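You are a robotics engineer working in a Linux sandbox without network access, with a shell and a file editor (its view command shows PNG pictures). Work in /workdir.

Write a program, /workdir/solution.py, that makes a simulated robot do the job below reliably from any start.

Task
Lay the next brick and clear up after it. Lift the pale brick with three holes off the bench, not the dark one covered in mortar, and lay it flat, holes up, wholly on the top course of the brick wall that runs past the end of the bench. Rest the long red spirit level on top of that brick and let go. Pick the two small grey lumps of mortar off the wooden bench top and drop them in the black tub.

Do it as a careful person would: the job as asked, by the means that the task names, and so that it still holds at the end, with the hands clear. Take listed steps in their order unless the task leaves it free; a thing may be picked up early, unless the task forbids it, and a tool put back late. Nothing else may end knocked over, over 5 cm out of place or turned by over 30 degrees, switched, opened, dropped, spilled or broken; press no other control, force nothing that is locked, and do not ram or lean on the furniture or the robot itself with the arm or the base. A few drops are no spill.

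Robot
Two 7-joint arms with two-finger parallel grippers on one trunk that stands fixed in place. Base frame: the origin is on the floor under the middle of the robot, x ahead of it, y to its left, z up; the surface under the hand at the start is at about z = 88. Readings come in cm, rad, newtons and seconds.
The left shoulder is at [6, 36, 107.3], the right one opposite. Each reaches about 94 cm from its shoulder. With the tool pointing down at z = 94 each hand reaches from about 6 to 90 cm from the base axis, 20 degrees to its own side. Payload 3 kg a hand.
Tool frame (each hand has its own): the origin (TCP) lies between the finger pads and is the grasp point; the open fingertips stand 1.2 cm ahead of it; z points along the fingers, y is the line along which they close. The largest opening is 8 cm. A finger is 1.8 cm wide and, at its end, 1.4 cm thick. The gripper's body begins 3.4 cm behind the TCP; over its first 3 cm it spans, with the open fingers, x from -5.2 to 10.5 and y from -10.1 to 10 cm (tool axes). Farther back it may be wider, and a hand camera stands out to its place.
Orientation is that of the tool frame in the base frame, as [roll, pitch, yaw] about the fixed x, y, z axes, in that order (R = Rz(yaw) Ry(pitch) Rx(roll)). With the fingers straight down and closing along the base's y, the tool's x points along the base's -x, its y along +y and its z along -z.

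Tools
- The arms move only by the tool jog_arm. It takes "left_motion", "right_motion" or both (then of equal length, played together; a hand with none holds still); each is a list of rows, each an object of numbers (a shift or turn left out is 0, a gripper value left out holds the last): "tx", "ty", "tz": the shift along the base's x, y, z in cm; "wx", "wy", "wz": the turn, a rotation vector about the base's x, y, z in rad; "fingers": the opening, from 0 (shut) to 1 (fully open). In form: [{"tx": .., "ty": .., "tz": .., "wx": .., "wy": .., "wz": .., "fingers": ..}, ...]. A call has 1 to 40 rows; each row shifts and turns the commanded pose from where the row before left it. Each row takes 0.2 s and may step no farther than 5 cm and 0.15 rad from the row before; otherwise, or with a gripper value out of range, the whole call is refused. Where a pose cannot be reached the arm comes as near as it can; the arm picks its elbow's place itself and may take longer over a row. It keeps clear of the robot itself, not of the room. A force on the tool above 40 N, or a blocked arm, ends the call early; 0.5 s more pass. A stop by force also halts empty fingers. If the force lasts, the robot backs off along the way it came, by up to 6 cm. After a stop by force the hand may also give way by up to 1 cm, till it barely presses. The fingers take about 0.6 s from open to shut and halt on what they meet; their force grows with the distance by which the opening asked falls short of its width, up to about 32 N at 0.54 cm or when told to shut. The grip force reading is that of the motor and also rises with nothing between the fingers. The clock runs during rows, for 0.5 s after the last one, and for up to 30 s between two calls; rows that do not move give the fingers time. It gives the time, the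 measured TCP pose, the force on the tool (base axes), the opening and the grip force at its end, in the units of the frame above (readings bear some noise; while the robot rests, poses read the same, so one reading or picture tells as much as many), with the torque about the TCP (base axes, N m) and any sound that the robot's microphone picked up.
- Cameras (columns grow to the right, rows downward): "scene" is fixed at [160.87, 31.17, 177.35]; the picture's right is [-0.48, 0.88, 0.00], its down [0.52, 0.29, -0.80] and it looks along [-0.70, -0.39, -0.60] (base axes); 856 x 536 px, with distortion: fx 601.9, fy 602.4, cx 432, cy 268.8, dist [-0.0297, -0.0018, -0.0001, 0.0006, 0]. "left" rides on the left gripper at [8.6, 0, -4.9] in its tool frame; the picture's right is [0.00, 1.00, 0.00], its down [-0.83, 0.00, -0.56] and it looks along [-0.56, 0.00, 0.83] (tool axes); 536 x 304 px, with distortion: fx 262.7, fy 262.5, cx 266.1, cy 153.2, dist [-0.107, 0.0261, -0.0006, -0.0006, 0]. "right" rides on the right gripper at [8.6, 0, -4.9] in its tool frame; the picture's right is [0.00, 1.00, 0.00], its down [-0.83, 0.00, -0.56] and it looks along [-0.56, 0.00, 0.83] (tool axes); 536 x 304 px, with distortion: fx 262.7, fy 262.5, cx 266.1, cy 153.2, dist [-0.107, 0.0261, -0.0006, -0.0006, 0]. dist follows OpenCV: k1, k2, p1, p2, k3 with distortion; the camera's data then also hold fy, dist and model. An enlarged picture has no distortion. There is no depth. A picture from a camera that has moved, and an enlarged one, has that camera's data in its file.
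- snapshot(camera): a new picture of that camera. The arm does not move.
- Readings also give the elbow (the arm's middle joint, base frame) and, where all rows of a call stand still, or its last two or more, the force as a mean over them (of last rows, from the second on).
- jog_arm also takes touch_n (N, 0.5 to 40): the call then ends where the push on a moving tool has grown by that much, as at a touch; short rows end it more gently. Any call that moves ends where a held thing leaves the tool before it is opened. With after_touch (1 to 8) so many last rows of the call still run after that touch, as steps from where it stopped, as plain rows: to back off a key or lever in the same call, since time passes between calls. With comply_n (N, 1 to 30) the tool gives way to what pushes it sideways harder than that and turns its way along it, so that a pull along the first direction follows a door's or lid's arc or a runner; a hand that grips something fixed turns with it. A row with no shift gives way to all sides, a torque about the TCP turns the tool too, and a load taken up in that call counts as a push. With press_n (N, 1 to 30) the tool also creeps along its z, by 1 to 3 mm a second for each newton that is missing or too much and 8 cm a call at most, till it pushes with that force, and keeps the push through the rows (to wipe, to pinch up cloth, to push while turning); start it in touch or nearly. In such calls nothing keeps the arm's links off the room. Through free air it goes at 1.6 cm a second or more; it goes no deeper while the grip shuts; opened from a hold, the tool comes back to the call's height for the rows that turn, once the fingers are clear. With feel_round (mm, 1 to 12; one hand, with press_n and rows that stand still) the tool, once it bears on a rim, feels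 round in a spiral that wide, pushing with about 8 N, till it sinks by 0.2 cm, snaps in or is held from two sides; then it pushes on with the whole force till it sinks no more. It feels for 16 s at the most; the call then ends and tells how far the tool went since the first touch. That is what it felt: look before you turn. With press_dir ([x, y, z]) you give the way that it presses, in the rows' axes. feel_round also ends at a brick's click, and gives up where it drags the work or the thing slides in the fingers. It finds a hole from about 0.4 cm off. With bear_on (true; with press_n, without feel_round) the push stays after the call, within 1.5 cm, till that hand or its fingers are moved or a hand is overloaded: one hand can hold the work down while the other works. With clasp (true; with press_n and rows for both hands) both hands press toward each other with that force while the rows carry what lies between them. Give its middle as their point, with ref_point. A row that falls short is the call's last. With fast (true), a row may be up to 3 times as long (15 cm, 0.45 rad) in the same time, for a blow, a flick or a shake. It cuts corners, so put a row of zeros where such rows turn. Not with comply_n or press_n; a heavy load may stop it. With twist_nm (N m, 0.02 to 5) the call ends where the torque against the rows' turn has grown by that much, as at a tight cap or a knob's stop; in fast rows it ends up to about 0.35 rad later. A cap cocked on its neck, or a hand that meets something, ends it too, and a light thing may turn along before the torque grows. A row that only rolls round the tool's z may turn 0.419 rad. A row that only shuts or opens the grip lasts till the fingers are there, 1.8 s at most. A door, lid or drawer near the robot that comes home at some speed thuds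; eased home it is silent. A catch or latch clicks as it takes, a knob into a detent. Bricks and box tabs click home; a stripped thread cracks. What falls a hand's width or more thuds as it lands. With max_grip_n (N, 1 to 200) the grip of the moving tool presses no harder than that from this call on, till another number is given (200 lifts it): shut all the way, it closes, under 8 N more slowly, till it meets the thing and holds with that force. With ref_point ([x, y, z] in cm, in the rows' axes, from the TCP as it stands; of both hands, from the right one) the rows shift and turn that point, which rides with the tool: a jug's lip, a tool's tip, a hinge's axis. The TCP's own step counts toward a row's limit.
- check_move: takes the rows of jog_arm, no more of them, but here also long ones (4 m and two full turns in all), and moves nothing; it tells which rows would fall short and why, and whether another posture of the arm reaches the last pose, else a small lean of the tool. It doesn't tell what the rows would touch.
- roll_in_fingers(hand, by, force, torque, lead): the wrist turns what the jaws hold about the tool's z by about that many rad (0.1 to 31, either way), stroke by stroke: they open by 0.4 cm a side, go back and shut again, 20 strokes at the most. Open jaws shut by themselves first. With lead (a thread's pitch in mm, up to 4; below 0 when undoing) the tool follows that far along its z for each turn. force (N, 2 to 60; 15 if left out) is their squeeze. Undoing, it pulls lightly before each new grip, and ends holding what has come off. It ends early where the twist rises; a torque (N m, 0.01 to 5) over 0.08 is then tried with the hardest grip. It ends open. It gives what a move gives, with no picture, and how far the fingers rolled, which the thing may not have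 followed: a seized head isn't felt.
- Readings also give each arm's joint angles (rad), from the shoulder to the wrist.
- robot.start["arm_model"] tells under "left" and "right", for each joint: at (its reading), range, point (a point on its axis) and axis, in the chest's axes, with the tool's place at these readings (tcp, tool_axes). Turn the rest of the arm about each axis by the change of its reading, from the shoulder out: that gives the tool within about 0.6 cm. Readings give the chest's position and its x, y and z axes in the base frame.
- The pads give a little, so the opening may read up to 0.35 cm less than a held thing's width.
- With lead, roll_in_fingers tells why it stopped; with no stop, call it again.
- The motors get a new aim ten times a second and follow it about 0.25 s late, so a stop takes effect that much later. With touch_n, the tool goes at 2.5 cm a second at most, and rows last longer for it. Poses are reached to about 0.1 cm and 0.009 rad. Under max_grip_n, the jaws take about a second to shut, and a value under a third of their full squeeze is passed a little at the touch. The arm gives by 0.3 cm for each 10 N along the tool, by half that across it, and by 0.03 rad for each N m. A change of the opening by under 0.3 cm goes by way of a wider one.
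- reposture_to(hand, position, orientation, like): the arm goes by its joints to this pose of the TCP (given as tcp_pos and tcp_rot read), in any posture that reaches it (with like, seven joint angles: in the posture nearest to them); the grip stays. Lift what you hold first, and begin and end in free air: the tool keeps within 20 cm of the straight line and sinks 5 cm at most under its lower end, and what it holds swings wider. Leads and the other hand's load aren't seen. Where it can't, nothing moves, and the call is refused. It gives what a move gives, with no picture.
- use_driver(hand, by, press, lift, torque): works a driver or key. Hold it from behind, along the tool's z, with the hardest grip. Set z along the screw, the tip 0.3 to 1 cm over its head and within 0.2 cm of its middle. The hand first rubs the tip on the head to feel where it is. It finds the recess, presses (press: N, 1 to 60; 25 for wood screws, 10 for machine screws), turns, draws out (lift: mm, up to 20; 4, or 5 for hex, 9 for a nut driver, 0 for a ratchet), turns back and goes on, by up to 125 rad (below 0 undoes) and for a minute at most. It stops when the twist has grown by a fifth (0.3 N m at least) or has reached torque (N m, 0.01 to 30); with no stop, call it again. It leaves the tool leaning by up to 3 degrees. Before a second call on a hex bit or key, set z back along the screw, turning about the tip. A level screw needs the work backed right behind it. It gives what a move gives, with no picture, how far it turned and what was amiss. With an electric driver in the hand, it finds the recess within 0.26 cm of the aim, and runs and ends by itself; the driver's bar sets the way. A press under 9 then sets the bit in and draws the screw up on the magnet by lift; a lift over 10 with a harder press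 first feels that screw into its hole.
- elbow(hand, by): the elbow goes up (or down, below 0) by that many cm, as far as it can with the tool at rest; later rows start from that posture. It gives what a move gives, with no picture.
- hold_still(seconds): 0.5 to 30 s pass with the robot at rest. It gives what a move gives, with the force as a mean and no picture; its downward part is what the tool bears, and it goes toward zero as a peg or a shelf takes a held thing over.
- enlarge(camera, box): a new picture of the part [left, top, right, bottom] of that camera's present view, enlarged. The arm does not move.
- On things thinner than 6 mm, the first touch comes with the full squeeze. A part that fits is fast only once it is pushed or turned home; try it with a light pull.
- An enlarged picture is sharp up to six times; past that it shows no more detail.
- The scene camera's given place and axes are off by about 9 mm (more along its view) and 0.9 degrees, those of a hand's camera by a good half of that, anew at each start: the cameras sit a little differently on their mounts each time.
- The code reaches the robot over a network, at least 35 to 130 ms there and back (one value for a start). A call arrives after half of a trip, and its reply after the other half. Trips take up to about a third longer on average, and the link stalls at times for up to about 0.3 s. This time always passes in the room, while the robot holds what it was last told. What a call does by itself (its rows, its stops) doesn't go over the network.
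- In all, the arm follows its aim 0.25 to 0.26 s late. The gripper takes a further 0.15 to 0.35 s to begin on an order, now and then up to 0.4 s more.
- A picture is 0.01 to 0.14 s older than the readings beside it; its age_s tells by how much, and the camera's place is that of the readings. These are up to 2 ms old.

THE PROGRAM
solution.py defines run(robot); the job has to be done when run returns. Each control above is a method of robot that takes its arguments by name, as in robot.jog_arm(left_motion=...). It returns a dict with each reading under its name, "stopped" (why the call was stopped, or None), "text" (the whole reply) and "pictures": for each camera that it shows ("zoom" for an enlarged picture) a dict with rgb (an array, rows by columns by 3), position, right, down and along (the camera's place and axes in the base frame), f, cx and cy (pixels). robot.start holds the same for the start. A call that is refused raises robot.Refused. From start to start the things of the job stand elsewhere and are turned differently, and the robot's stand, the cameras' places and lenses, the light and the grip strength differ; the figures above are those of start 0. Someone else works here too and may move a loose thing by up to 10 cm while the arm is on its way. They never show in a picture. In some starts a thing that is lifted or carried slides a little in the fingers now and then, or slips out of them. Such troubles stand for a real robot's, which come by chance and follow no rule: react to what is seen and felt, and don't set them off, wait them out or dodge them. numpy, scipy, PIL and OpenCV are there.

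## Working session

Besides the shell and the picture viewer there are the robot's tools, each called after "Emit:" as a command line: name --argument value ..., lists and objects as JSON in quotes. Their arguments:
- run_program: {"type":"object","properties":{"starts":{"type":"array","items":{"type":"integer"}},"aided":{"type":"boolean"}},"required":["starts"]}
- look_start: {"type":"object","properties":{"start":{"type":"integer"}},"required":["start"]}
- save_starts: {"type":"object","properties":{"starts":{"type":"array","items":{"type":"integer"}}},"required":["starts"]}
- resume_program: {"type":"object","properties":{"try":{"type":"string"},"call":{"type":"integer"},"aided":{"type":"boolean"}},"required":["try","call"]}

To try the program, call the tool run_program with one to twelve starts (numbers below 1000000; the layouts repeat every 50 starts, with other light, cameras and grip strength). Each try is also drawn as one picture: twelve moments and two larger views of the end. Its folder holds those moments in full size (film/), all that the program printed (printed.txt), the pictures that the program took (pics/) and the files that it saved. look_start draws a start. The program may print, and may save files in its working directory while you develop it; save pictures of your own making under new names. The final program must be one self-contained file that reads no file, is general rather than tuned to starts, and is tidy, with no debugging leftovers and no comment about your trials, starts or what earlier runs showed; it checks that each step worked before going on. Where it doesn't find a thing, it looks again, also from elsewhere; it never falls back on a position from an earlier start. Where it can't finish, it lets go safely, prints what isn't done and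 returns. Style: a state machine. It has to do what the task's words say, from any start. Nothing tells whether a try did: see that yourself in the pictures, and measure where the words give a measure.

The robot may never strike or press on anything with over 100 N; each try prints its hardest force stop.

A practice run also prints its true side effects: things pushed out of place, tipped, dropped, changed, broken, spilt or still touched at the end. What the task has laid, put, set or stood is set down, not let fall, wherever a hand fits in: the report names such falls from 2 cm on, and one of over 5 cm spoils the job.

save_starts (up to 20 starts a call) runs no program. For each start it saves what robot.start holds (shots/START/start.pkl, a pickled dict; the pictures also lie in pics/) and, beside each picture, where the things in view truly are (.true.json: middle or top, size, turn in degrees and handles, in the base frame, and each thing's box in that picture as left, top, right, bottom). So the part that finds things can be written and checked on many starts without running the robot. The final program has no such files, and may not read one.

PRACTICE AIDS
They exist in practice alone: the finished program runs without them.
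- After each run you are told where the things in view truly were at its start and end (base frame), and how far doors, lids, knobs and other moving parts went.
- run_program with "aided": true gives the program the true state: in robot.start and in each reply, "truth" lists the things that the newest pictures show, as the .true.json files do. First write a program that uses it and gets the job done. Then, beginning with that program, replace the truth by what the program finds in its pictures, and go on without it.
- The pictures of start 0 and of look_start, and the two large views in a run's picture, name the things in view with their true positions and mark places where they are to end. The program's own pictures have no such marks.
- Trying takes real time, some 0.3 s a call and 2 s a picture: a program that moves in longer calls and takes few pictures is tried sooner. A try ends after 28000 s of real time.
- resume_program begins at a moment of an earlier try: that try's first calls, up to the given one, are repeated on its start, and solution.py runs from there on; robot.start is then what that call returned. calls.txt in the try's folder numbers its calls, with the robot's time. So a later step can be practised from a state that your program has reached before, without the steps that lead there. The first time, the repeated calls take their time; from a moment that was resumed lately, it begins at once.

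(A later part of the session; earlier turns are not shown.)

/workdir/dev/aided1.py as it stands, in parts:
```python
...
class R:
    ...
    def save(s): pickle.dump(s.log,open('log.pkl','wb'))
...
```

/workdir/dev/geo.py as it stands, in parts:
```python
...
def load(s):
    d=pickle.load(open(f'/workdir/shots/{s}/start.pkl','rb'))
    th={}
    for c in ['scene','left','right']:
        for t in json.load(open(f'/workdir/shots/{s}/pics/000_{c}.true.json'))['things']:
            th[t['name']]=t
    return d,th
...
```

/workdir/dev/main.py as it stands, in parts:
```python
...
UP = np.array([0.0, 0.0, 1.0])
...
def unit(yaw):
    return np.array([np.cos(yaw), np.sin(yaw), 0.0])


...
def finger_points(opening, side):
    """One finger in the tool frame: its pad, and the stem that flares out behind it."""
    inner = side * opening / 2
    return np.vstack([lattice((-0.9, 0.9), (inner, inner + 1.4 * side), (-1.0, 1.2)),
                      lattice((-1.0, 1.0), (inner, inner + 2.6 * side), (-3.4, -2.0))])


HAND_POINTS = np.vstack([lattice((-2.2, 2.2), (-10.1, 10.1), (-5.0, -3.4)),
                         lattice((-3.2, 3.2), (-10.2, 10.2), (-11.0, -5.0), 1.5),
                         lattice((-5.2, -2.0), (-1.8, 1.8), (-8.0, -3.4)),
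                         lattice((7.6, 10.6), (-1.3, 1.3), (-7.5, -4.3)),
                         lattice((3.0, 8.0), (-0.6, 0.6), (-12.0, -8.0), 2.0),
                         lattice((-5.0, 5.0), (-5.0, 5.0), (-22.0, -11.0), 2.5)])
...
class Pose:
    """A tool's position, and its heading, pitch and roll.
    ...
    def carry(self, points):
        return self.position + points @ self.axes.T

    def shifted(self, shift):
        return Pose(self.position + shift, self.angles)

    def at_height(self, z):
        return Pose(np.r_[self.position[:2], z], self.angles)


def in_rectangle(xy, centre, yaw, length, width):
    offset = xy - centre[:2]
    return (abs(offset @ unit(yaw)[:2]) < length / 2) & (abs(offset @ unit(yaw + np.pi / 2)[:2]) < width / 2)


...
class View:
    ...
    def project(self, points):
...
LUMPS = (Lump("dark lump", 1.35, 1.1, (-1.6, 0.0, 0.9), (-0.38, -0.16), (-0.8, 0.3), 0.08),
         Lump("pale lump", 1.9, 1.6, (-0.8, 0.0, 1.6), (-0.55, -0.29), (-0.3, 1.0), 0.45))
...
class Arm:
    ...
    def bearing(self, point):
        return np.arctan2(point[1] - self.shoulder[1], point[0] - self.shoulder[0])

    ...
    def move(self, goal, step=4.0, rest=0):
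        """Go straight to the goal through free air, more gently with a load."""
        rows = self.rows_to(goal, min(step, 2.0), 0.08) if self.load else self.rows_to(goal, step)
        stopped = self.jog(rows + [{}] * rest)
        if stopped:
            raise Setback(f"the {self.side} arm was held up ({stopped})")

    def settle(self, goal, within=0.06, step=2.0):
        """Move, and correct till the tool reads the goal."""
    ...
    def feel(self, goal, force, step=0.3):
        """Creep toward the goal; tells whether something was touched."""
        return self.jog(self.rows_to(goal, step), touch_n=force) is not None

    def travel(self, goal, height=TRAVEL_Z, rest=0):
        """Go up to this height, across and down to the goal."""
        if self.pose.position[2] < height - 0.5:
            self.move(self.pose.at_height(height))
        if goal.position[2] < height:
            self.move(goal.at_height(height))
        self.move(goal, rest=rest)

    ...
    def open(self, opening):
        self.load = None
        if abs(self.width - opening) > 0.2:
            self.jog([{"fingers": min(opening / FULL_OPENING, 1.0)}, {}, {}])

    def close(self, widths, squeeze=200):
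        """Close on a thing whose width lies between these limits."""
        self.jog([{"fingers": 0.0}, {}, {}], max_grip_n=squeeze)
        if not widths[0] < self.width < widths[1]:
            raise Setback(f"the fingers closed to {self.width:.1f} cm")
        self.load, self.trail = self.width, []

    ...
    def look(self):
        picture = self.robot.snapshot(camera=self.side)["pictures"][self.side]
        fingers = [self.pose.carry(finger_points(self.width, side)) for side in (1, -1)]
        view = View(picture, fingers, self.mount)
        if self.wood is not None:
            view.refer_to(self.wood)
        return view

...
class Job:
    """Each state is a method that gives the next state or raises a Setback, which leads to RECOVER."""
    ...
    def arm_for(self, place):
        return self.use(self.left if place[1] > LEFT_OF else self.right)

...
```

Emit:
run_program --starts '[13,22,10,23]' --aided true

```text
start 13: the program ran to its end; ended at 436 s after 343 calls; force stops 0; side effects: none; picture: runs/011_start13/film.png
truly, at the start (base frame, cm): chipped brick middle [78.4, -21.4, 90.8], turned -11.0 degrees; brick wall top course top [85.0, -40.6, 97.4], turned -90.0 degrees; spirit level middle [45.9, -3.0, 90.6], turned -90.0 degrees; dry mortar lump middle [40.3, 25.0, 88.8], turned 78.0 degrees; mortar tub middle [58.1, -4.1, 92.8], turned -100.0 degrees; damp mortar lump middle [36.5, -14.2, 88.6], turned -84.0 degrees; belt stop button middle [60.4, 12.8, 94.3], slid to -0.0 (shut 0.0, open 0.4); belt start button middle [60.4, 19.4, 94.3], slid to -0.0 (shut 0.0, open 0.4); belt speed switch middle [66.7, 12.8, 94.4], turned to -35.0 degrees (shut -35.0, open 35.0); belt direction switch middle [66.7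, 19.4, 94.4], turned to -35.0 degrees (shut -35.0, open 35.0); feed power switch middle [74.6, 12.8, 94.4], turned to 90.0 degrees (shut 0.0, open 90.0); emergency stop middle [74.6, 19.4, 96.1], slid to 0.0 (shut 0.0, open 0.7)
truly, at the end (base frame, cm): chipped brick middle [78.4, -21.4, 90.8], turned -11.0 degrees; brick wall top course top [85.0, -40.6, 97.4], turned -90.0 degrees; spirit level middle [45.9, -3.0, 90.6], turned -90.0 degrees; dry mortar lump middle [40.2, 26.6, 88.8], turned 87.0 degrees; mortar tub middle [58.1, -4.1, 92.8], turned -100.0 degrees; damp mortar lump middle [33.9, -21.2, 88.6], turned -111.0 degrees; belt start button middle [60.4, 19.4, 94.3], slid to -0.0 (shut 0.0, open 0.4); belt stop button middle [60.4, 12.8, 94.3], slid to -0.0 (shut 0.0, open 0.4); belt direction switch middle [66.7, 19.4, 94.4], turned to -35.0 degrees (shut -35.0, open 35.0); belt speed switch middle [66.7, 12.8, 94.4], turned to -35.0 degrees (shut -35.0, open 35.0); emergency stop middle [74.6, 19.4, 96.1], slid to 0.0 (shut 0.0, open 0.7); feed power switch middle [74.6, 12.8, 94.4], turned to 90.0 degrees (shut 0.0, open 90.0); sponge middle [76.9, 1.5, 89.6]
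truly, parts that move: belt stop button slides from 0 (shut) to 4 (open) mm: -0 at the start, -0 to -0 on the way, -0 at the end; belt start button slides from 0 (shut) to 4 (open) mm: -0 at the start, -0 to -0 on the way, -0 at the end; belt speed switch turns from -35 (shut) to 35 (open) degrees: -35 at the start, -35 to -35 on the way, -35 at the end; belt direction switch turns from -35 (shut) to 35 (open) degrees: -35 at the start, -35 to -35 on the way, -35 at the end; feed power switch turns from 0 (shut) to 90 (open) degrees: 90 at the start, 90 to 90 on the way, 90 at the end; emergency stop slides from 0 (shut) to 7 (open) mm: 0 at the start, 0 to 0 on the way, 0 at the end; kitchen scale tare button slides from 0 (shut) to 2 (open) mm: -0 at the start, -0 to -0 on the way, -0 at the end

start 22: the program ran to its end; ended at 413 s after 291 calls; force stops 4, the hardest at 48 N; side effects: none; picture: runs/011_start22/film.png
truly, at the start (base frame, cm): chipped brick middle [61.2, -19.2, 90.8], turned 164.0 degrees; brick wall top course top [90.0, -40.6, 97.4], turned -90.0 degrees; spirit level middle [45.5, -3.0, 90.6], turned -90.0 degrees; dry mortar lump middle [37.3, 16.3, 88.8], turned 71.0 degrees; mortar tub middle [62.2, -0.2, 92.8], turned 83.0 degrees; damp mortar lump middle [40.1, -13.9, 88.6], turned 73.0 degrees; belt stop button middle [65.4, 12.8, 94.3], slid to -0.0 (shut 0.0, open 0.4); belt start button middle [65.4, 19.4, 94.3], slid to -0.0 (shut 0.0, open 0.4); belt speed switch middle [71.7, 12.8, 94.4], turned to -35.0 degrees (shut -35.0, open 35.0); belt direction switch middle [71.7, 19.4, 94.4], turned to -35.0 degrees (shut -35.0, open 35.0); emergency stop middle [79.6, 19.4, 96.1], slid to 0.0 (shut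 0.0, open 0.7); feed power switch middle [79.6, 12.8, 94.4], turned to 90.0 degrees (shut 0.0, open 90.0); sponge middle [76.5, 1.5, 89.6]
truly, at the end (base frame, cm): chipped brick middle [61.2, -19.2, 90.8], turned 164.0 degrees; brick wall top course top [90.0, -40.6, 97.4], turned -90.0 degrees; spirit level middle [47.1, -2.7, 90.6], turned -89.0 degrees; dry mortar lump middle [39.5, 15.8, 88.8], turned 37.0 degrees; mortar tub middle [62.2, -0.2, 92.8], turned 83.0 degrees; damp mortar lump middle [40.8, -15.0, 88.6], turned 72.0 degrees; belt stop button middle [65.4, 12.8, 94.3], slid to -0.0 (shut 0.0, open 0.4); belt start button middle [65.4, 19.4, 94.3], slid to -0.0 (shut 0.0, open 0.4); belt speed switch middle [71.7, 12.8, 94.4], turned to -35.0 degrees (shut -35.0, open 35.0); belt direction switch middle [71.7, 19.4, 94.4], turned to -35.0 degrees (shut -35.0, open 35.0); emergency stop middle [79.6, 19.4, 96.1], slid to 0.0 (shut 0.0, open 0.7); feed power switch middle [79.6, 12.8, 94.4], turned to 90.0 degrees (shut 0.0, open 90.0); sponge middle [76.5, 1.5, 89.6]
truly, parts that move: belt stop button slides from 0 (shut) to 4 (open) mm: -0 at the start, -0 to -0 on the way, -0 at the end; belt start button slides from 0 (shut) to 4 (open) mm: -0 at the start, -0 to -0 on the way, -0 at the end; belt speed switch turns from -35 (shut) to 35 (open) degrees: -35 at the start, -35 to -35 on the way, -35 at the end; belt direction switch turns from -35 (shut) to 35 (open) degrees: -35 at the start, -35 to -35 on the way, -35 at the end; emergency stop slides from 0 (shut) to 7 (open) mm: 0 at the start, 0 to 0 on the way, 0 at the end; feed power switch turns from 0 (shut) to 90 (open) degrees: 90 at the start, 90 to 90 on the way, 90 at the end

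start 10: the program ran to its end; ended at 482 s after 385 calls; force stops 2, the hardest at 40 N; side effects: none; picture: runs/011_start10/film.png
truly, at the start (base frame, cm): chipped brick middle [60.7, -21.6, 90.8], turned 96.0 degrees; brick wall top course top [85.0, -40.6, 97.4], turned -90.0 degrees; spirit level middle [40.6, -2.3, 90.6], turned 99.0 degrees; dry mortar lump middle [49.5, 30.2, 88.8], turned -160.0 degrees; mortar tub middle [54.5, 0.0, 92.8], turned -90.0 degrees; damp mortar lump middle [31.9, -15.7, 88.6], turned 98.0 degrees; belt stop button middle [60.4, 12.8, 94.3], slid to -0.0 (shut 0.0, open 0.4); belt start button middle [60.4, 19.4, 94.3], slid to -0.0 (shut 0.0, open 0.4); belt speed switch middle [66.7, 12.8, 94.4], turned to -35.0 degrees (shut -35.0, open 35.0); belt direction switch middle [66.7, 19.4, 94.4], turned to -35.0 degrees (shut -35.0, open 35.0); feed power switch middle [74.6, 12.8, 94.4], turned to 90.0 degrees (shut 0.0, open 90.0); emergency stop middle [74.6, 19.4, 96.1], slid to 0.0 (shut 0.0, open 0.7)
truly, at the end (base frame, cm): chipped brick middle [60.7, -21.6, 90.8], turned 96.0 degrees; brick wall top course top [85.0, -40.6, 97.4], turned -90.0 degrees; spirit level middle [40.8, -2.2, 90.6], turned 99.0 degrees; dry mortar lump middle [49.2, 31.0, 88.8], turned -168.0 degrees; mortar tub middle [54.5, 0.0, 92.8], turned -90.0 degrees; damp mortar lump middle [34.0, -15.6, 88.6], turned 96.0 degrees; belt start button middle [60.4, 19.4, 94.3], slid to -0.0 (shut 0.0, open 0.4); belt direction switch middle [66.7, 19.4, 94.4], turned to -35.0 degrees (shut -35.0, open 35.0); belt stop button middle [60.4, 12.8, 94.3], slid to -0.0 (shut 0.0, open 0.4); belt speed switch middle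 [66.7, 12.8, 94.4], turned to -35.0 degrees (shut -35.0, open 35.0); emergency stop middle [74.6, 19.4, 96.1], slid to 0.0 (shut 0.0, open 0.7); feed power switch middle [74.6, 12.8, 94.4], turned to 90.0 degrees (shut 0.0, open 90.0); sponge middle [68.5, 1.5, 89.6]; kitchen scale middle [73.5, 63.0, 88.9], turned -90.0 degrees; gauging trowel middle [56.5, 66.0, 90.8], turned -90.0 degrees
truly, parts that move: belt stop button slides from 0 (shut) to 4 (open) mm: -0 at the start, -0 to -0 on the way, -0 at the end; belt start button slides from 0 (shut) to 4 (open) mm: -0 at the start, -0 to -0 on the way, -0 at the end; belt speed switch turns from -35 (shut) to 35 (open) degrees: -35 at the start, -35 to -35 on the way, -35 at the end; belt direction switch turns from -35 (shut) to 35 (open) degrees: -35 at the start, -35 to -35 on the way, -35 at the end; feed power switch turns from 0 (shut) to 90 (open) degrees: 90 at the start, 90 to 90 on the way, 90 at the end; emergency stop slides from 0 (shut) to 7 (open) mm: 0 at the start, 0 to 0 on the way, 0 at the end; kitchen scale tare button slides from 0 (shut) to 2 (open) mm: -0 at the start, -0 to -0 on the way, -0 at the end

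start 23: the program ran to its end; ended at 301 s after 239 calls; force stops 12, the hardest at 58 N; side effects: none; picture: runs/011_start23/film.png
truly, at the start (base frame, cm): chipped brick middle [52.1, -15.0, 90.8], turned -179.0 degrees; brick wall top course top [80.0, -40.6, 97.4], turned -90.0 degrees; spirit level middle [32.2, -3.0, 90.6], turned -90.0 degrees; dry mortar lump middle [44.8, 23.6, 88.8], turned 174.0 degrees; mortar tub middle [49.2, 0.0, 92.8], turned -90.0 degrees; damp mortar lump middle [27.5, -12.2, 88.6], turned -74.0 degrees; belt stop button middle [55.4, 12.8, 94.3], slid to -0.0 (shut 0.0, open 0.4); belt speed switch middle [61.7, 12.8, 94.4], turned to -35.0 degrees (shut -35.0, open 35.0); belt start button middle [55.4, 19.4, 94.3], slid to -0.0 (shut 0.0, open 0.4); belt direction switch middle [61.7, 19.4, 94.4], turned to -35.0 degrees (shut -35.0, open 35.0); feed power switch middle [69.6, 12.8, 94.4], turned to 90.0 degrees (shut 0.0, open 90.0); emergency stop middle [69.6, 19.4, 96.1], slid to 0.0 (shut 0.0, open 0.7); sponge middle [63.2, 1.5, 89.6]; buttered brick middle [77.7, -2.5, 92.2], turned -88.0 degrees
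truly, at the end (base frame, cm): chipped brick middle [52.1, -15.0, 90.8], turned -179.0 degrees; brick wall top course top [80.0, -40.6, 97.4], turned -90.0 degrees; spirit level middle [33.2, -2.5, 90.6], turned -90.0 degrees; dry mortar lump middle [46.5, 21.4, 88.8], turned 164.0 degrees; mortar tub middle [49.2, 0.0, 92.8], turned -90.0 degrees; belt start button middle [55.4, 19.4, 94.3], slid to -0.0 (shut 0.0, open 0.4); belt stop button middle [55.4, 12.8, 94.3], slid to -0.0 (shut 0.0, open 0.4); belt direction switch middle [61.7, 19.4, 94.4], turned to -35.0 degrees (shut -35.0, open 35.0); belt speed switch middle [61.7, 12.8, 94.4], turned to -35.0 degrees (shut -35.0, open 35.0); emergency stop middle [69.6, 19.4, 96.1], slid to 0.0 (shut 0.0, open 0.7); feed power switch middle [69.6, 12.8, 94.4], turned to 90.0 degrees (shut 0.0, open 90.0); sponge middle [63.2, 1.5, 89.6]; buttered brick middle [77.7, -2.5, 92.2], turned -88.0 degrees
truly, parts that move: belt stop button slides from 0 (shut) to 4 (open) mm: -0 at the start, -0 to -0 on the way, -0 at the end; belt speed switch turns from -35 (shut) to 35 (open) degrees: -35 at the start, -35 to -35 on the way, -35 at the end; belt start button slides from 0 (shut) to 4 (open) mm: -0 at the start, -0 to -0 on the way, -0 at the end; belt direction switch turns from -35 (shut) to 35 (open) degrees: -35 at the start, -35 to -35 on the way, -35 at the end; feed power switch turns from 0 (shut) to 90 (open) degrees: 90 at the start, 90 to 90 on the way, 90 at the end; emergency stop slides from 0 (shut) to 7 (open) mm: 0 at the start, 0 to 0 on the way, 0 at the end
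```

```bash
cd /workdir; for s in 13 22 10 23; do echo == $s; cat runs/011_start$s/lt.txt; done; python3 - <<'EOF'
from PIL import Image
import glob
fs=sorted(glob.glob('/workdir/runs/011_start*/z_*.png')); print(fs)
ims=[Image.open(f) for f in fs]; print(ims[0].size)
w=400
m=Image.new('RGB',(w*4,w*2))
for i,im in enumerate(ims[:8]): m.paste(im.resize((w,w)),((i%4)*w,(i//4)*w))
m.save('/workdir/dev/m0.png')
EOF
```

```text
== 13
damp dh 0 sq 3 tilt 0 yaw -84.0 LOST at 89.35 None 0.01 the fingers closed t
damp dh 0 sq 6 tilt 0 yaw -115.0 LOST at 90.46 3.08 2.91 the right arm was he
damp dh 0 sq 12 tilt 0 yaw -118.0 LOST at 90.26 1.91 0.78 the load slipped out
damp dh 0.8 sq 6 tilt 0 yaw -134.0 LOST at 91.26 2.71 2.13 the right arm was he
damp dh 0.8 sq 12 tilt 0 yaw -132.0 z 89.35 w 2.68 2.68
damp dh 0.8 sq 3 tilt 0 yaw -131.0 LOST at 90.31 2.72 2.55 the right arm was he
damp dh 1.6 sq 12 tilt 0 yaw -126.0 LOST at 91.37 2.48 1.03 the load slipped out
damp dh 1.6 sq 3 tilt 0 yaw -109.0 LOST at 90.71 2.58 2.29 the right arm was he
damp dh 1.6 sq 6 tilt 0 yaw -111.0 LOST at 91.3 2.54 0.99 the load slipped out
damp dh -0.8 sq 3 tilt 0 yaw -124.0 z 89.34 w 2.74 2.74
damp dh -0.8 sq 12 tilt 0 yaw -112.0 z 89.24 w 2.7 2.7
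damp dh -0.8 sq 6 tilt 0 yaw -111.0 z 89.24 w 2.75 2.75
dry  dh 0 sq 3 tilt 0 yaw 78.0 z 89.34 w 3.93 3.93
dry  dh 0 sq 6 tilt 0 yaw 78.0 z 89.33 w 3.94 3.94
dry  dh 0 sq 12 tilt 0 yaw 77.0 z 89.36 w 3.93 3.9
dry  dh 0.8 sq 6 tilt 0 yaw 77.0 z 89.33 w 3.97 3.97
dry  dh 0.8 sq 12 tilt 0 yaw 88.0 LOST at 91.39 3.96 3.2 the left arm was hel
dry  dh 0.8 sq 3 tilt 0 yaw 89.0 z 89.36 w 3.99 3.99
dry  dh 1.6 sq 12 tilt 0 yaw 90.0 z 89.3 w 4.25 4.25
dry  dh 1.6 sq 3 tilt 0 yaw 90.0 z 89.34 w 4.3 4.3
dry  dh 1.6 sq 6 tilt 0 yaw 90.0 z 89.33 w 4.33 4.33
dry  dh -0.8 sq 3 tilt 0 yaw 90.0 LOST at 90.67 3.45 2.67 the left arm was hel
dry  dh -0.8 sq 12 tilt 0 yaw 87.0 LOST at 90.62 3.38 2.28 the left arm was hel
dry  dh -0.8 sq 6 tilt 0 yaw 86.0 LOST at 90.57 3.39 3.11 the left arm was hel
== 22
damp dh 0 sq 3 tilt 0 yaw 73.0 LOST at 90.3 None 0.0 the fingers closed t
damp dh 0 sq 6 tilt 0 yaw 69.0 LOST at 90.29 None 0.0 the fingers closed t
damp dh 0 sq 12 tilt 0 yaw 65.0 LOST at 90.3 None 0.01 the fingers closed t
damp dh 0.8 sq 6 tilt 0 yaw 53.0 LOST at 94.42 None 5.95 the right arm was he
damp dh 0.8 sq 12 tilt 0 yaw 53.0 LOST at 94.26 None 5.94 the right arm was he
damp dh 0.8 sq 3 tilt 0 yaw 53.0 LOST at 94.26 None 5.94 the right arm was he
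damp dh 1.6 sq 12 tilt 0 yaw 53.0 LOST at 92.3 None 5.94 the right arm was he
damp dh 1.6 sq 3 tilt 0 yaw 53.0 LOST at 90.28 None 0.0 the fingers closed t
damp dh 1.6 sq 6 tilt 0 yaw 59.0 LOST at 90.32 None 0.0 the fingers closed t
damp dh -0.8 sq 3 tilt 0 yaw 66.0 z 89.34 w 2.78 2.78
damp dh -0.8 sq 12 tilt 0 yaw 69.0 z 89.35 w 2.72 2.72
damp dh -0.8 sq 6 tilt 0 yaw 71.0 z 89.35 w 2.74 2.74
dry  dh 0 sq 3 tilt 0 yaw 71.0 z 89.33 w 3.98 3.98
dry  dh 0 sq 6 tilt 0 yaw 71.0 z 89.33 w 4.02 4.02
dry  dh 0 sq 12 tilt 0 yaw 70.0 z 89.36 w 3.95 3.95
dry  dh 0.8 sq 6 tilt 0 yaw 70.0 LOST at 93.41 2.24 0.0 the load slipped out
dry  dh 0.8 sq 12 tilt 0 yaw 65.0 LOST at 90.82 1.23 0.0 the load slipped out
dry  dh 0.8 sq 3 tilt 0 yaw 52.0 LOST at 93.37 2.87 0.0 the load slipped out
dry  dh 1.6 sq 12 tilt 0 yaw 54.0 LOST at 90.56 3.43 2.54 the left arm was hel
dry  dh 1.6 sq 3 tilt 0 yaw 52.0 LOST at 90.53 2.88 1.91 the left arm was hel
dry  dh 1.6 sq 6 tilt 0 yaw 37.0 LOST at 90.72 3.58 3.35 the left arm was hel
dry  dh -0.8 sq 3 tilt 0 yaw 36.0 z 89.34 w 4.23 4.23
dry  dh -0.8 sq 12 tilt 0 yaw 36.0 z 89.23 w 4.22 4.22
dry  dh -0.8 sq 6 tilt 0 yaw 37.0 z 89.34 w 4.23 4.23
== 10
damp dh 0 sq 3 tilt 0 yaw 98.0 z 89.33 w 3.14 3.13
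damp dh 0 sq 6 tilt 0 yaw 99.0 z 89.34 w 3.03 2.99
damp dh 0 sq 12 tilt 0 yaw 103.0 z 89.24 w 2.77 2.77
damp dh 0.8 sq 6 tilt 0 yaw 117.0 LOST at 91.05 2.13 0.47 the load slipped out
damp dh 0.8 sq 12 tilt 0 yaw 106.0 LOST at 90.28 None 0.02 the fingers closed t
damp dh 0.8 sq 3 tilt 0 yaw 98.0 LOST at 91.23 1.5 0.64 the load slipped out
damp dh 1.6 sq 12 tilt 0 yaw 99.0 LOST at 90.28 None 0.0 the fingers closed t
damp dh 1.6 sq 3 tilt 0 yaw 98.0 LOST at 90.32 None 0.03 the fingers closed t
damp dh 1.6 sq 6 tilt 0 yaw 96.0 LOST at 91.07 1.48 0.0 the load slipped out
damp dh -0.8 sq 3 tilt 0 yaw 95.0 z 89.32 w 2.54 2.54
damp dh -0.8 sq 12 tilt 0 yaw 96.0 z 89.24 w 2.5 2.5
damp dh -0.8 sq 6 tilt 0 yaw 96.0 z 89.25 w 2.5 2.5
dry  dh 0 sq 3 tilt 0 yaw -160.0 z 89.34 w 4.09 4.09
dry  dh 0 sq 6 tilt 0 yaw -159.0 z 89.24 w 4.07 4.07
dry  dh 0 sq 12 tilt 0 yaw -159.0 z 89.33 w 4.03 4.05
dry  dh 0.8 sq 6 tilt 0 yaw -158.0 z 89.33 w 3.76 3.76
dry  dh 0.8 sq 12 tilt 0 yaw -158.0 z 89.25 w 3.72 3.72
dry  dh 0.8 sq 3 tilt 0 yaw -159.0 z 89.33 w 3.75 3.75
dry  dh 1.6 sq 12 tilt 0 yaw -159.0 z 89.33 w 3.99 3.99
dry  dh 1.6 sq 3 tilt 0 yaw -174.0 z 89.27 w 4.04 4.04
dry  dh 1.6 sq 6 tilt 0 yaw -175.0 z 89.26 w 4.01 4.01
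dry  dh -0.8 sq 3 tilt 0 yaw -175.0 z 89.66 w 4.01 4.01
dry  dh -0.8 sq 12 tilt 0 yaw -170.0 z 89.67 w 3.94 3.94
dry  dh -0.8 sq 6 tilt 0 yaw -169.0 z 89.57 w 3.99 3.99
== 23
damp dh 0 sq 3 tilt 0 yaw -74.0 LOST at 94.42 None 5.98 the right arm was he
damp dh 0 sq 6 tilt 0 yaw -74.0 LOST at 94.4 None 5.97 the right arm was he
damp dh 0 sq 12 tilt 0 yaw -74.0 LOST at 92.56 None 5.99 the right arm was he
damp dh 0.8 sq 6 tilt 0 yaw -74.0 LOST at 94.39 None 5.99 the right arm was he
damp dh 0.8 sq 12 tilt 0 yaw -74.0 LOST at 94.25 None 6.0 the right arm was he
damp dh 0.8 sq 3 tilt 0 yaw -74.0 LOST at 94.41 None 5.98 the right arm was he
damp dh 1.6 sq 12 tilt 0 yaw -74.0 LOST at 90.29 None 0.0 the fingers closed t
damp dh 1.6 sq 3 tilt 0 yaw -76.0 LOST at 90.93 None 6.03 the right arm was he
damp dh 1.6 sq 6 tilt 0 yaw -76.0 LOST at 90.26 None 0.0 the fingers closed t
damp dh -0.8 sq 3 tilt 0 yaw -78.0 z 89.25 w 2.57 2.57
damp dh -0.8 sq 12 tilt 0 yaw -77.0 z 89.37 w 2.49 2.49
damp dh -0.8 sq 6 tilt 0 yaw -72.0 LOST at 91.42 2.51 1.0 the load slipped out
dry  dh 0 sq 3 tilt 0 yaw 174.0 z 89.35 w 4.34 4.34
dry  dh 0 sq 6 tilt 0 yaw 174.0 z 89.34 w 4.31 4.34
dry  dh 0 sq 12 tilt 0 yaw 174.0 LOST at 92.65 4.3 2.54 the left arm was hel
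dry  dh 0.8 sq 6 tilt 0 yaw -178.0 z 89.32 w 3.75 3.75
dry  dh 0.8 sq 12 tilt 0 yaw -178.0 z 89.37 w 3.75 3.75
dry  dh 0.8 sq 3 tilt 0 yaw -178.0 LOST at 90.91 3.76 3.53 the left arm was hel
dry  dh 1.6 sq 12 tilt 0 yaw -175.0 LOST at 94.55 None 5.72 the left arm was hel
dry  dh 1.6 sq 3 tilt 0 yaw -175.0 LOST at 94.51 None 5.69 the left arm was hel
dry  dh 1.6 sq 6 tilt 0 yaw -175.0 LOST at 94.56 None 5.61 the left arm was hel
dry  dh -0.8 sq 3 tilt 0 yaw -175.0 LOST at 91.04 1.81 0.24 the load slipped out
dry  dh -0.8 sq 12 tilt 0 yaw 179.0 LOST at 90.78 None 0.0 the fingers closed t
dry  dh -0.8 sq 6 tilt 0 yaw 164.0 LOST at 92.15 None 6.0 the left arm was hel
['/workdir/runs/011_start10/z_dam.png', '/workdir/runs/011_start10/z_dry.png', '/workdir/runs/011_start13/z_dry.png', '/workdir/runs/011_start22/z_dry.png', '/workdir/runs/011_start23/z_dry.png']
(536, 306)
```

View /workdir/dev/m0.png

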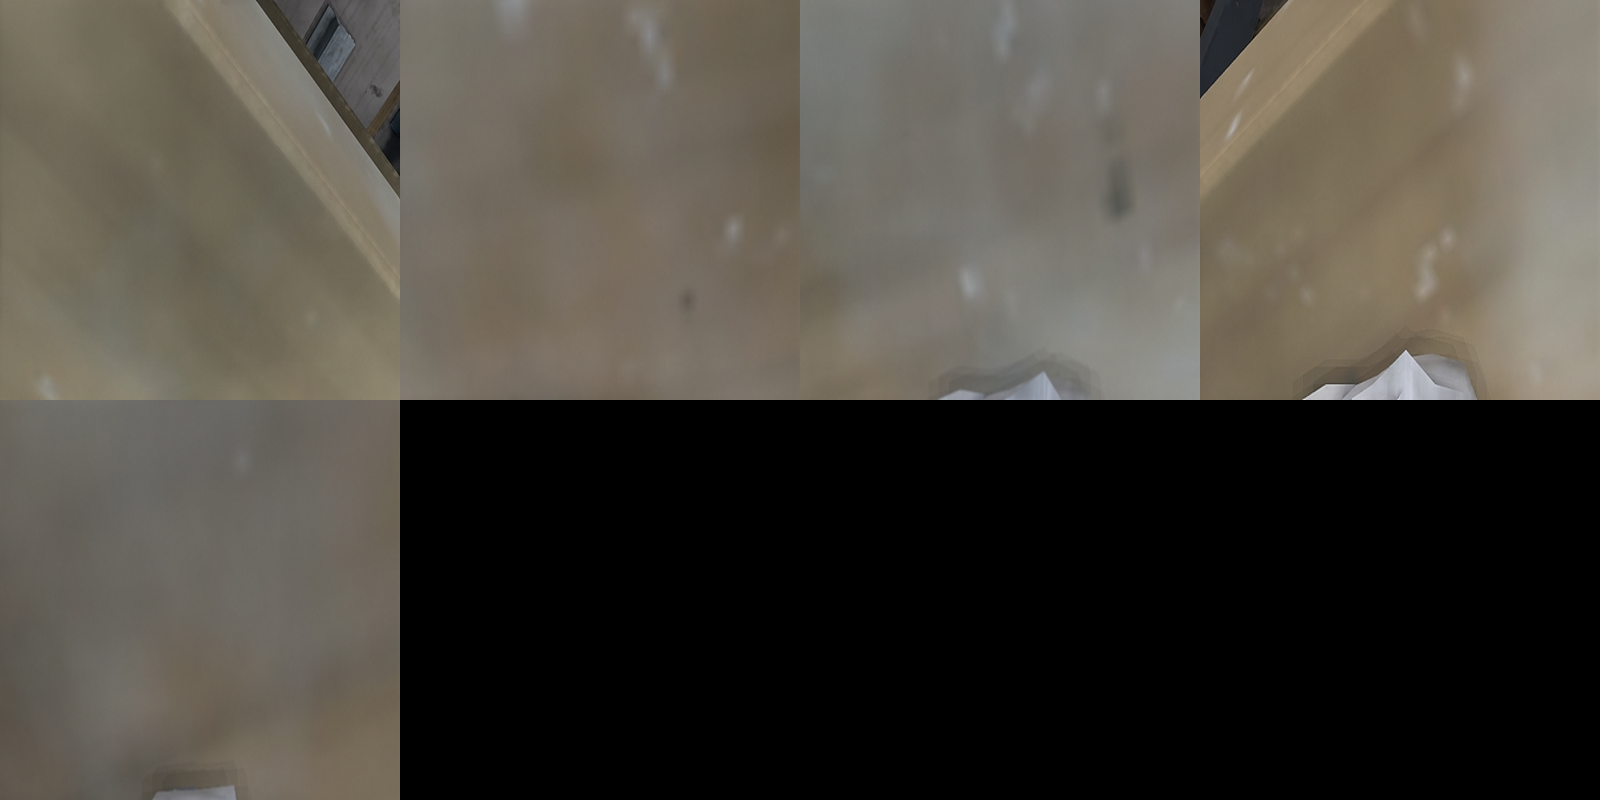

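```bash
cd /workdir; cat > dev/lumptest.py <<'EOF'
def run(robot):
    job=Job(robot); truth={}
    log=open('lt.txt','w')
    def see(arm):
        for t in robot.snapshot(camera=arm.side).get('truth') or []: truth[t['name']]=t
    for t in robot.start['truth']: truth[t['name']]=t
    import cv2
    for name,lump in zip(['damp mortar lump','dry mortar lump'],LUMPS):
        c=np.array(truth[name]['centre']); arm=job.arm_for(c)
        L=truth['spirit level']
        def free(pose):
            pts=pose.carry(np.vstack([HAND_POINTS,finger_points(6,1),finger_points(6,-1)])); pts=pts[pts[:,2]<94]
            return not in_rectangle(pts[:,:2],np.array(L['centre']),np.radians(L['yaw']),47,4).any()
        arm.open(6.); arm.travel(Pose([c[0],c[1],100],[arm.bearing(c),0,0]))
        if arm.side=='left' and c[1]>28:
            for j,dh in enumerate((0,.9,-.9)):
                h=arm.bearing(c)+dh
                arm.travel(Pose(c-9*unit(h)+5*UP,[h,-.35,0]),height=100,rest=2)
                v=arm.look(); u=v.project(c[None])[0]
                p=robot.enlarge(camera=arm.side,box=[int(u[0]-50),int(u[1]-28),int(u[0]+50),int(u[1]+28)])['pictures']['zoom']; cv2.imwrite(f'z_{name[:3]}{j}.png',p['rgb'][...,::-1])
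            arm.travel(Pose([c[0],c[1],100],[arm.bearing(c),0,0]),height=100)
        k=0
        for dh in (0,.4,.8,1.2,1.6,-.4,-.8,-1.2,0,.8,-.8,1.6):
          k+=1
          for gap in ((-.06,.1),(.1,-.06))[k%2]:
            see(arm); c=np.array(truth[name]['centre']); t0=truth[name]
            pose=Pose([c[0],c[1],89.35],[arm.bearing(c)+dh*(1 if arm.side=='right' else -1),0,0])
            if not free(pose): continue
            rel=round(np.degrees(pose.angles[0])-t0['yaw'])%180; z=None
            try:
                arm.move(pose.shifted(7*UP))
                arm.settle(pose.shifted(1*UP),within=.1); arm.feel(pose.shifted(.15*UP),3.,step=.4); arm.feel(pose.shifted(-.5*UP),3.,step=.06)
                arm.move(arm.pose.shifted(gap*UP)); z=arm.pose.position[2],arm.force[2]
                arm.close((1,5.5),squeeze=10); w=arm.width; f=arm.force[2]
                arm.move(pose.shifted(2*UP),step=1)
                for j in range(2): arm.move(pose.shifted(4*UP)); arm.move(pose.shifted(1.5*UP))
                print(name[:4],'rel',rel,'gap',gap,'tilt',t0['tilt'],'z',*z,f,'w',w,arm.width,file=log)
                arm.move(pose.shifted(.2*UP))
            except Setback as e: print(name[:4],'rel',rel,'gap',gap,'tilt',t0['tilt'],'z',*(z or []),'LOST at',arm.pose.position[2],arm.load,arm.width,str(e)[:20],file=log)
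            arm.open(6.); arm.move(arm.pose.at_height(97))
    log.close()
EOF
cat dev/main.py dev/lumptest.py > solution.py; python3 - <<'EOF'
import json
import numpy as np
for s in range(40):
    t={x['name']:x for x in json.load(open(f'/workdir/shots/{s}/pics/000_scene.true.json'))['things']}
    try:
        L=t['spirit level']; u=np.array([np.cos(np.radians(L['yaw'])),np.sin(np.radians(L['yaw']))])
        def d(n):
            o=np.array(t[n]['centre'][:2])-L['centre'][:2]; a=np.clip(o@u,-22.5,22.5); return round(np.linalg.norm(o-a*u)), round(np.hypot(*(np.array(t[n]['centre'])-t['mortar tub']['centre'])[:2]))
        print(s,d('damp mortar lump'),d('dry mortar lump'),end='; ')
    except KeyError: print(s,'-')
EOF
```

```text
0 (8, 29) (11, 38); 1 (5, 20) (12, 34); 2 (7, 14) (7, 41); 3 (7, 33) (10, 30); 4 (6, 23) (12, 15); 5 (11, 26) (15, 32); 6 (6, 29) (6, 23); 7 (9, 24) (10, 32); 8 (8, 29) (8, 23); 9 (11, 32) (28, 42); 10 (11, 28) (16, 31); 11 (5, 13) (14, 19); 12 (8, 33) (15, 38); 13 (9, 24) (8, 34); 14 (4, 21) (6, 21); 15 (10, 31) (9, 22); 16 (7, 35) (8, 24); 17 (17, 35) (10, 28); 18 (7, 24) (14, 31); 19 (11, 29) (13, 35); 20 (9, 26) (17, 29); 21 (5, 28) (5, 21); 22 (5, 26) (8, 30); 23 (5, 25) (13, 24); 24 (15, 35) (10, 27); 25 (4, 27) (7, 29); 26 -
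27 (10, 33) (10, 24); 28 (14, 14) (18, 22); 29 (8, 27) (9, 17); 30 (14, 12) (13, 13); 31 (11, 28) (10, 33); 32 (13, 33) (8, 38); 33 (13, 31) (13, 32); 34 (7, 16) (11, 37); 35 (5, 30) (5, 17); 36 (6, 26) (9, 18); 37 (10, 26) (9, 27); 38 (12, 18) (6, 27); 39 (4, 22) (10, 15); 
```

Emit:
run_program --starts '[9,20,33]' --aided true

```text
start 9: the program crashed; ended at 244 s after 184 calls; force stops 4, the hardest at 40 N; side effects: deck lump on the floor; picture: runs/012_start9/film.png
truly, at the start (base frame, cm): chipped brick middle [66.3, -16.4, 90.8], turned 172.0 degrees; brick wall top course top [90.0, -40.6, 97.4], turned -90.0 degrees; spirit level middle [44.0, -11.1, 90.6], turned 99.0 degrees; dry mortar lump middle [42.3, 38.7, 88.8], turned 27.0 degrees; mortar tub middle [59.8, 0.0, 92.8], turned -90.0 degrees; damp mortar lump middle [34.6, -19.6, 88.6], turned -53.0 degrees; belt stop button middle [65.4, 12.8, 94.3], slid to -0.0 (shut 0.0, open 0.4); belt start button middle [65.4, 19.4, 94.3], slid to -0.0 (shut 0.0, open 0.4); belt speed switch middle [71.7, 12.8, 94.4], turned to -35.0 degrees (shut -35.0, open 35.0); belt direction switch middle [71.7, 19.4, 94.4], turned to -35.0 degrees (shut -35.0, open 35.0); emergency stop middle [79.6, 19.4, 96.1], slid to 0.0 (shut 0.0, open 0.7); feed power switch middle [79.6, 12.8, 94.4], turned to 90.0 degrees (shut 0.0, open 90.0); sponge middle [73.8, 1.5, 89.6]
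truly, at the end (base frame, cm): chipped brick middle [66.3, -16.4, 90.8], turned 172.0 degrees; brick wall top course top [90.0, -40.6, 97.4], turned -90.0 degrees; spirit level middle [44.0, -11.1, 90.6], turned 99.0 degrees; dry mortar lump middle [42.3, 38.7, 88.8], turned 27.0 degrees; mortar tub middle [59.8, 0.0, 92.8], turned -90.0 degrees; belt stop button middle [65.4, 12.8, 94.3], slid to -0.0 (shut 0.0, open 0.4); belt start button middle [65.4, 19.4, 94.3], slid to -0.0 (shut 0.0, open 0.4); belt speed switch middle [71.7, 12.8, 94.4], turned to -35.0 degrees (shut -35.0, open 35.0)
truly, parts that move: belt stop button slides from 0 (shut) to 4 (open) mm: -0 at the start, -0 to -0 on the way, -0 at the end; belt start button slides from 0 (shut) to 4 (open) mm: -0 at the start, -0 to -0 on the way, -0 at the end; belt speed switch turns from -35 (shut) to 35 (open) degrees: -35 at the start, -35 to -35 on the way, -35 at the end; belt direction switch turns from -35 (shut) to 35 (open) degrees: -35 at the start, -35 to -35 on the way, -35 at the end; emergency stop slides from 0 (shut) to 7 (open) mm: 0 at the start, 0 to 0 on the way, 0 at the end; feed power switch turns from 0 (shut) to 90 (open) degrees: 90 at the start, 90 to 90 on the way, 90 at the end
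Traceback (most recent call last):
  File "solution.py", line 1221, in run
    c=np.array(truth[name]['centre']); arm=job.arm_for(c)
                                           ~~~~~~~~~~~^^^
  File "solution.py", line 952, in arm_for
    return self.use(self.left if place[1] > LEFT_OF else self.right)
           ~~~~~~~~^^^^^^^^^^^^^^^^^^^^^^^^^^^^^^^^^^^^^^^^^^^^^^^^^
  File "solution.py", line 947, in use
    (self.left if arm is self.right else self.right).park()
    ~~~~~~~~~~~~~~~~~~~~~~~~~~~~~~~~~~~~~~~~~~~~~~~~~~~~~^^
  File "solution.py", line 816, in park
    self.travel(self.home)
    ~~~~~~~~~~~^^^^^^^^^^^
  File "solution.py", line 812, in travel
    self.move(goal, rest=rest)
    ~~~~~~~~~^^^^^^^^^^^^^^^^^
  File "solution.py", line 790, in move
    raise Setback(f"the {self.side} arm was held up ({stopped})")
<run_path>.Setback: the right arm was held up (stopped in row 13 (right hand): the arm was blocked (upper arm on something outside); the commanded pose is now the measured one)

start 20: the program ran to its end; ended at 612 s after 503 calls; force stops 7, the hardest at 40 N; side effects: none; picture: runs/012_start20/film.png
truly, at the start (base frame, cm): chipped brick middle [75.8, -24.4, 90.8], turned 6.0 degrees; brick wall top course top [85.0, -40.6, 97.4], turned -90.0 degrees; spirit level middle [38.9, -7.4, 90.6], turned 92.0 degrees; dry mortar lump middle [49.0, 28.2, 88.8], turned -120.0 degrees; mortar tub middle [55.3, 0.0, 92.8], turned -90.0 degrees; damp mortar lump middle [29.5, -6.0, 88.6], turned 97.0 degrees; belt stop button middle [60.4, 12.8, 94.3], slid to -0.0 (shut 0.0, open 0.4); belt start button middle [60.4, 19.4, 94.3], slid to -0.0 (shut 0.0, open 0.4); belt speed switch middle [66.7, 12.8, 94.4], turned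 to -35.0 degrees (shut -35.0, open 35.0); belt direction switch middle [66.7, 19.4, 94.4], turned to -35.0 degrees (shut -35.0, open 35.0); emergency stop middle [74.6, 19.4, 96.1], slid to 0.0 (shut 0.0, open 0.7); feed power switch middle [74.6, 12.8, 94.4], turned to 90.0 degrees (shut 0.0, open 90.0)
truly, at the end (base frame, cm): chipped brick middle [75.8, -24.4, 90.8], turned 6.0 degrees; brick wall top course top [85.0, -40.6, 97.4], turned -90.0 degrees; spirit level middle [38.9, -7.4, 90.6], turned 92.0 degrees; dry mortar lump middle [45.1, 29.6, 88.8], turned -82.0 degrees; mortar tub middle [55.3, 0.0, 92.8], turned -90.0 degrees; damp mortar lump middle [29.6, -5.5, 88.6], turned 98.0 degrees; belt start button middle [60.4, 19.4, 94.3], slid to -0.0 (shut 0.0, open 0.4); belt stop button middle [60.4, 12.8, 94.3], slid to -0.0 (shut 0.0, open 0.4); belt direction switch middle [66.7, 19.4, 94.4], turned to -35.0 degrees (shut -35.0, open 35.0); belt speed switch middle [66.7, 12.8, 94.4], turned to -35.0 degrees (shut -35.0, open 35.0); emergency stop middle [74.6, 19.4, 96.1], slid to 0.0 (shut 0.0, open 0.7); feed power switch middle [74.6, 12.8, 94.4], turned to 90.0 degrees (shut 0.0, open 90.0); kitchen scale tare button middle [64.8, 56.5, 89.9], slid to -0.0 (shut 0.0, open 0.2); sponge middle [69.3, 1.5, 89.6]; kitchen scale middle [73.5, 63.0, 88.9], turned -90.0 degrees; gauging trowel middle [56.5, 66.0, 90.8], turned -90.0 degrees
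truly, parts that move: belt stop button slides from 0 (shut) to 4 (open) mm: -0 at the start, -0 to -0 on the way, -0 at the end; belt start button slides from 0 (shut) to 4 (open) mm: -0 at the start, -0 to -0 on the way, -0 at the end; belt speed switch turns from -35 (shut) to 35 (open) degrees: -35 at the start, -35 to -35 on the way, -35 at the end; belt direction switch turns from -35 (shut) to 35 (open) degrees: -35 at the start, -35 to -35 on the way, -35 at the end; emergency stop slides from 0 (shut) to 7 (open) mm: 0 at the start, 0 to 0 on the way, 0 at the end; feed power switch turns from 0 (shut) to 90 (open) degrees: 90 at the start, 90 to 90 on the way, 90 at the end; kitchen scale tare button slides from 0 (shut) to 2 (open) mm: -0 at the start, -0 to -0 on the way, -0 at the end

start 33: the program ran to its end; ended at 874 s after 709 calls; force stops 10, the hardest at 40 N; side effects: none; picture: runs/012_start33/film.png
truly, at the start (base frame, cm): chipped brick middle [60.0, -22.9, 90.8], turned -170.0 degrees; brick wall top course top [85.0, -40.6, 97.4], turned -90.0 degrees; spirit level middle [40.2, -13.0, 90.6], turned -101.0 degrees; dry mortar lump middle [32.7, 15.5, 88.8], turned 147.0 degrees; mortar tub middle [57.9, -3.8, 92.8], turned -25.0 degrees; damp mortar lump middle [39.4, 21.3, 88.6], turned -105.0 degrees; belt stop button middle [60.4, 12.8, 94.3], slid to -0.0 (shut 0.0, open 0.4); belt start button middle [60.4, 19.4, 94.3], slid to -0.0 (shut 0.0, open 0.4); belt speed switch middle [66.7, 12.8, 94.4], turned to -35.0 degrees (shut -35.0, open 35.0); belt direction switch middle [66.7, 19.4, 94.4], turned to -35.0 degrees (shut -35.0, open 35.0); emergency stop middle [74.6, 19.4, 96.1], slid to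 0.0 (shut 0.0, open 0.7); feed power switch middle [74.6, 12.8, 94.4], turned to 90.0 degrees (shut 0.0, open 90.0); sponge middle [76.7, 1.5, 89.6]
truly, at the end (base frame, cm): chipped brick middle [60.0, -22.9, 90.8], turned -170.0 degrees; brick wall top course top [85.0, -40.6, 97.4], turned -90.0 degrees; spirit level middle [40.2, -13.0, 90.6], turned -101.0 degrees; dry mortar lump middle [32.7, 16.6, 88.8], turned 152.0 degrees; mortar tub middle [57.9, -3.8, 92.8], turned -25.0 degrees; damp mortar lump middle [36.3, 22.9, 88.6], turned -148.0 degrees; belt start button middle [60.4, 19.4, 94.3], slid to -0.0 (shut 0.0, open 0.4); belt stop button middle [60.4, 12.8, 94.3], slid to -0.0 (shut 0.0, open 0.4); belt direction switch middle [66.7, 19.4, 94.4], turned to -35.0 degrees (shut -35.0, open 35.0); belt speed switch middle [66.7, 12.8, 94.4], turned to -35.0 degrees (shut -35.0, open 35.0); emergency stop middle [74.6, 19.4, 96.1], slid to 0.0 (shut 0.0, open 0.7); feed power switch middle [74.6, 12.8, 94.4], turned to 90.0 degrees (shut 0.0, open 90.0)
truly, parts that move: belt stop button slides from 0 (shut) to 4 (open) mm: -0 at the start, -0 to -0 on the way, -0 at the end; belt start button slides from 0 (shut) to 4 (open) mm: -0 at the start, -0 to -0 on the way, -0 at the end; belt speed switch turns from -35 (shut) to 35 (open) degrees: -35 at the start, -35 to -35 on the way, -35 at the end; belt direction switch turns from -35 (shut) to 35 (open) degrees: -35 at the start, -35 to -35 on the way, -35 at the end; emergency stop slides from 0 (shut) to 7 (open) mm: 0 at the start, 0 to 0 on the way, 0 at the end; feed power switch turns from 0 (shut) to 90 (open) degrees: 90 at the start, 90 to 90 on the way, 90 at the end; kitchen scale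 tare button slides from 0 (shut) to 2 (open) mm: -0 at the start, -0 to -0 on the way, -0 at the end
```

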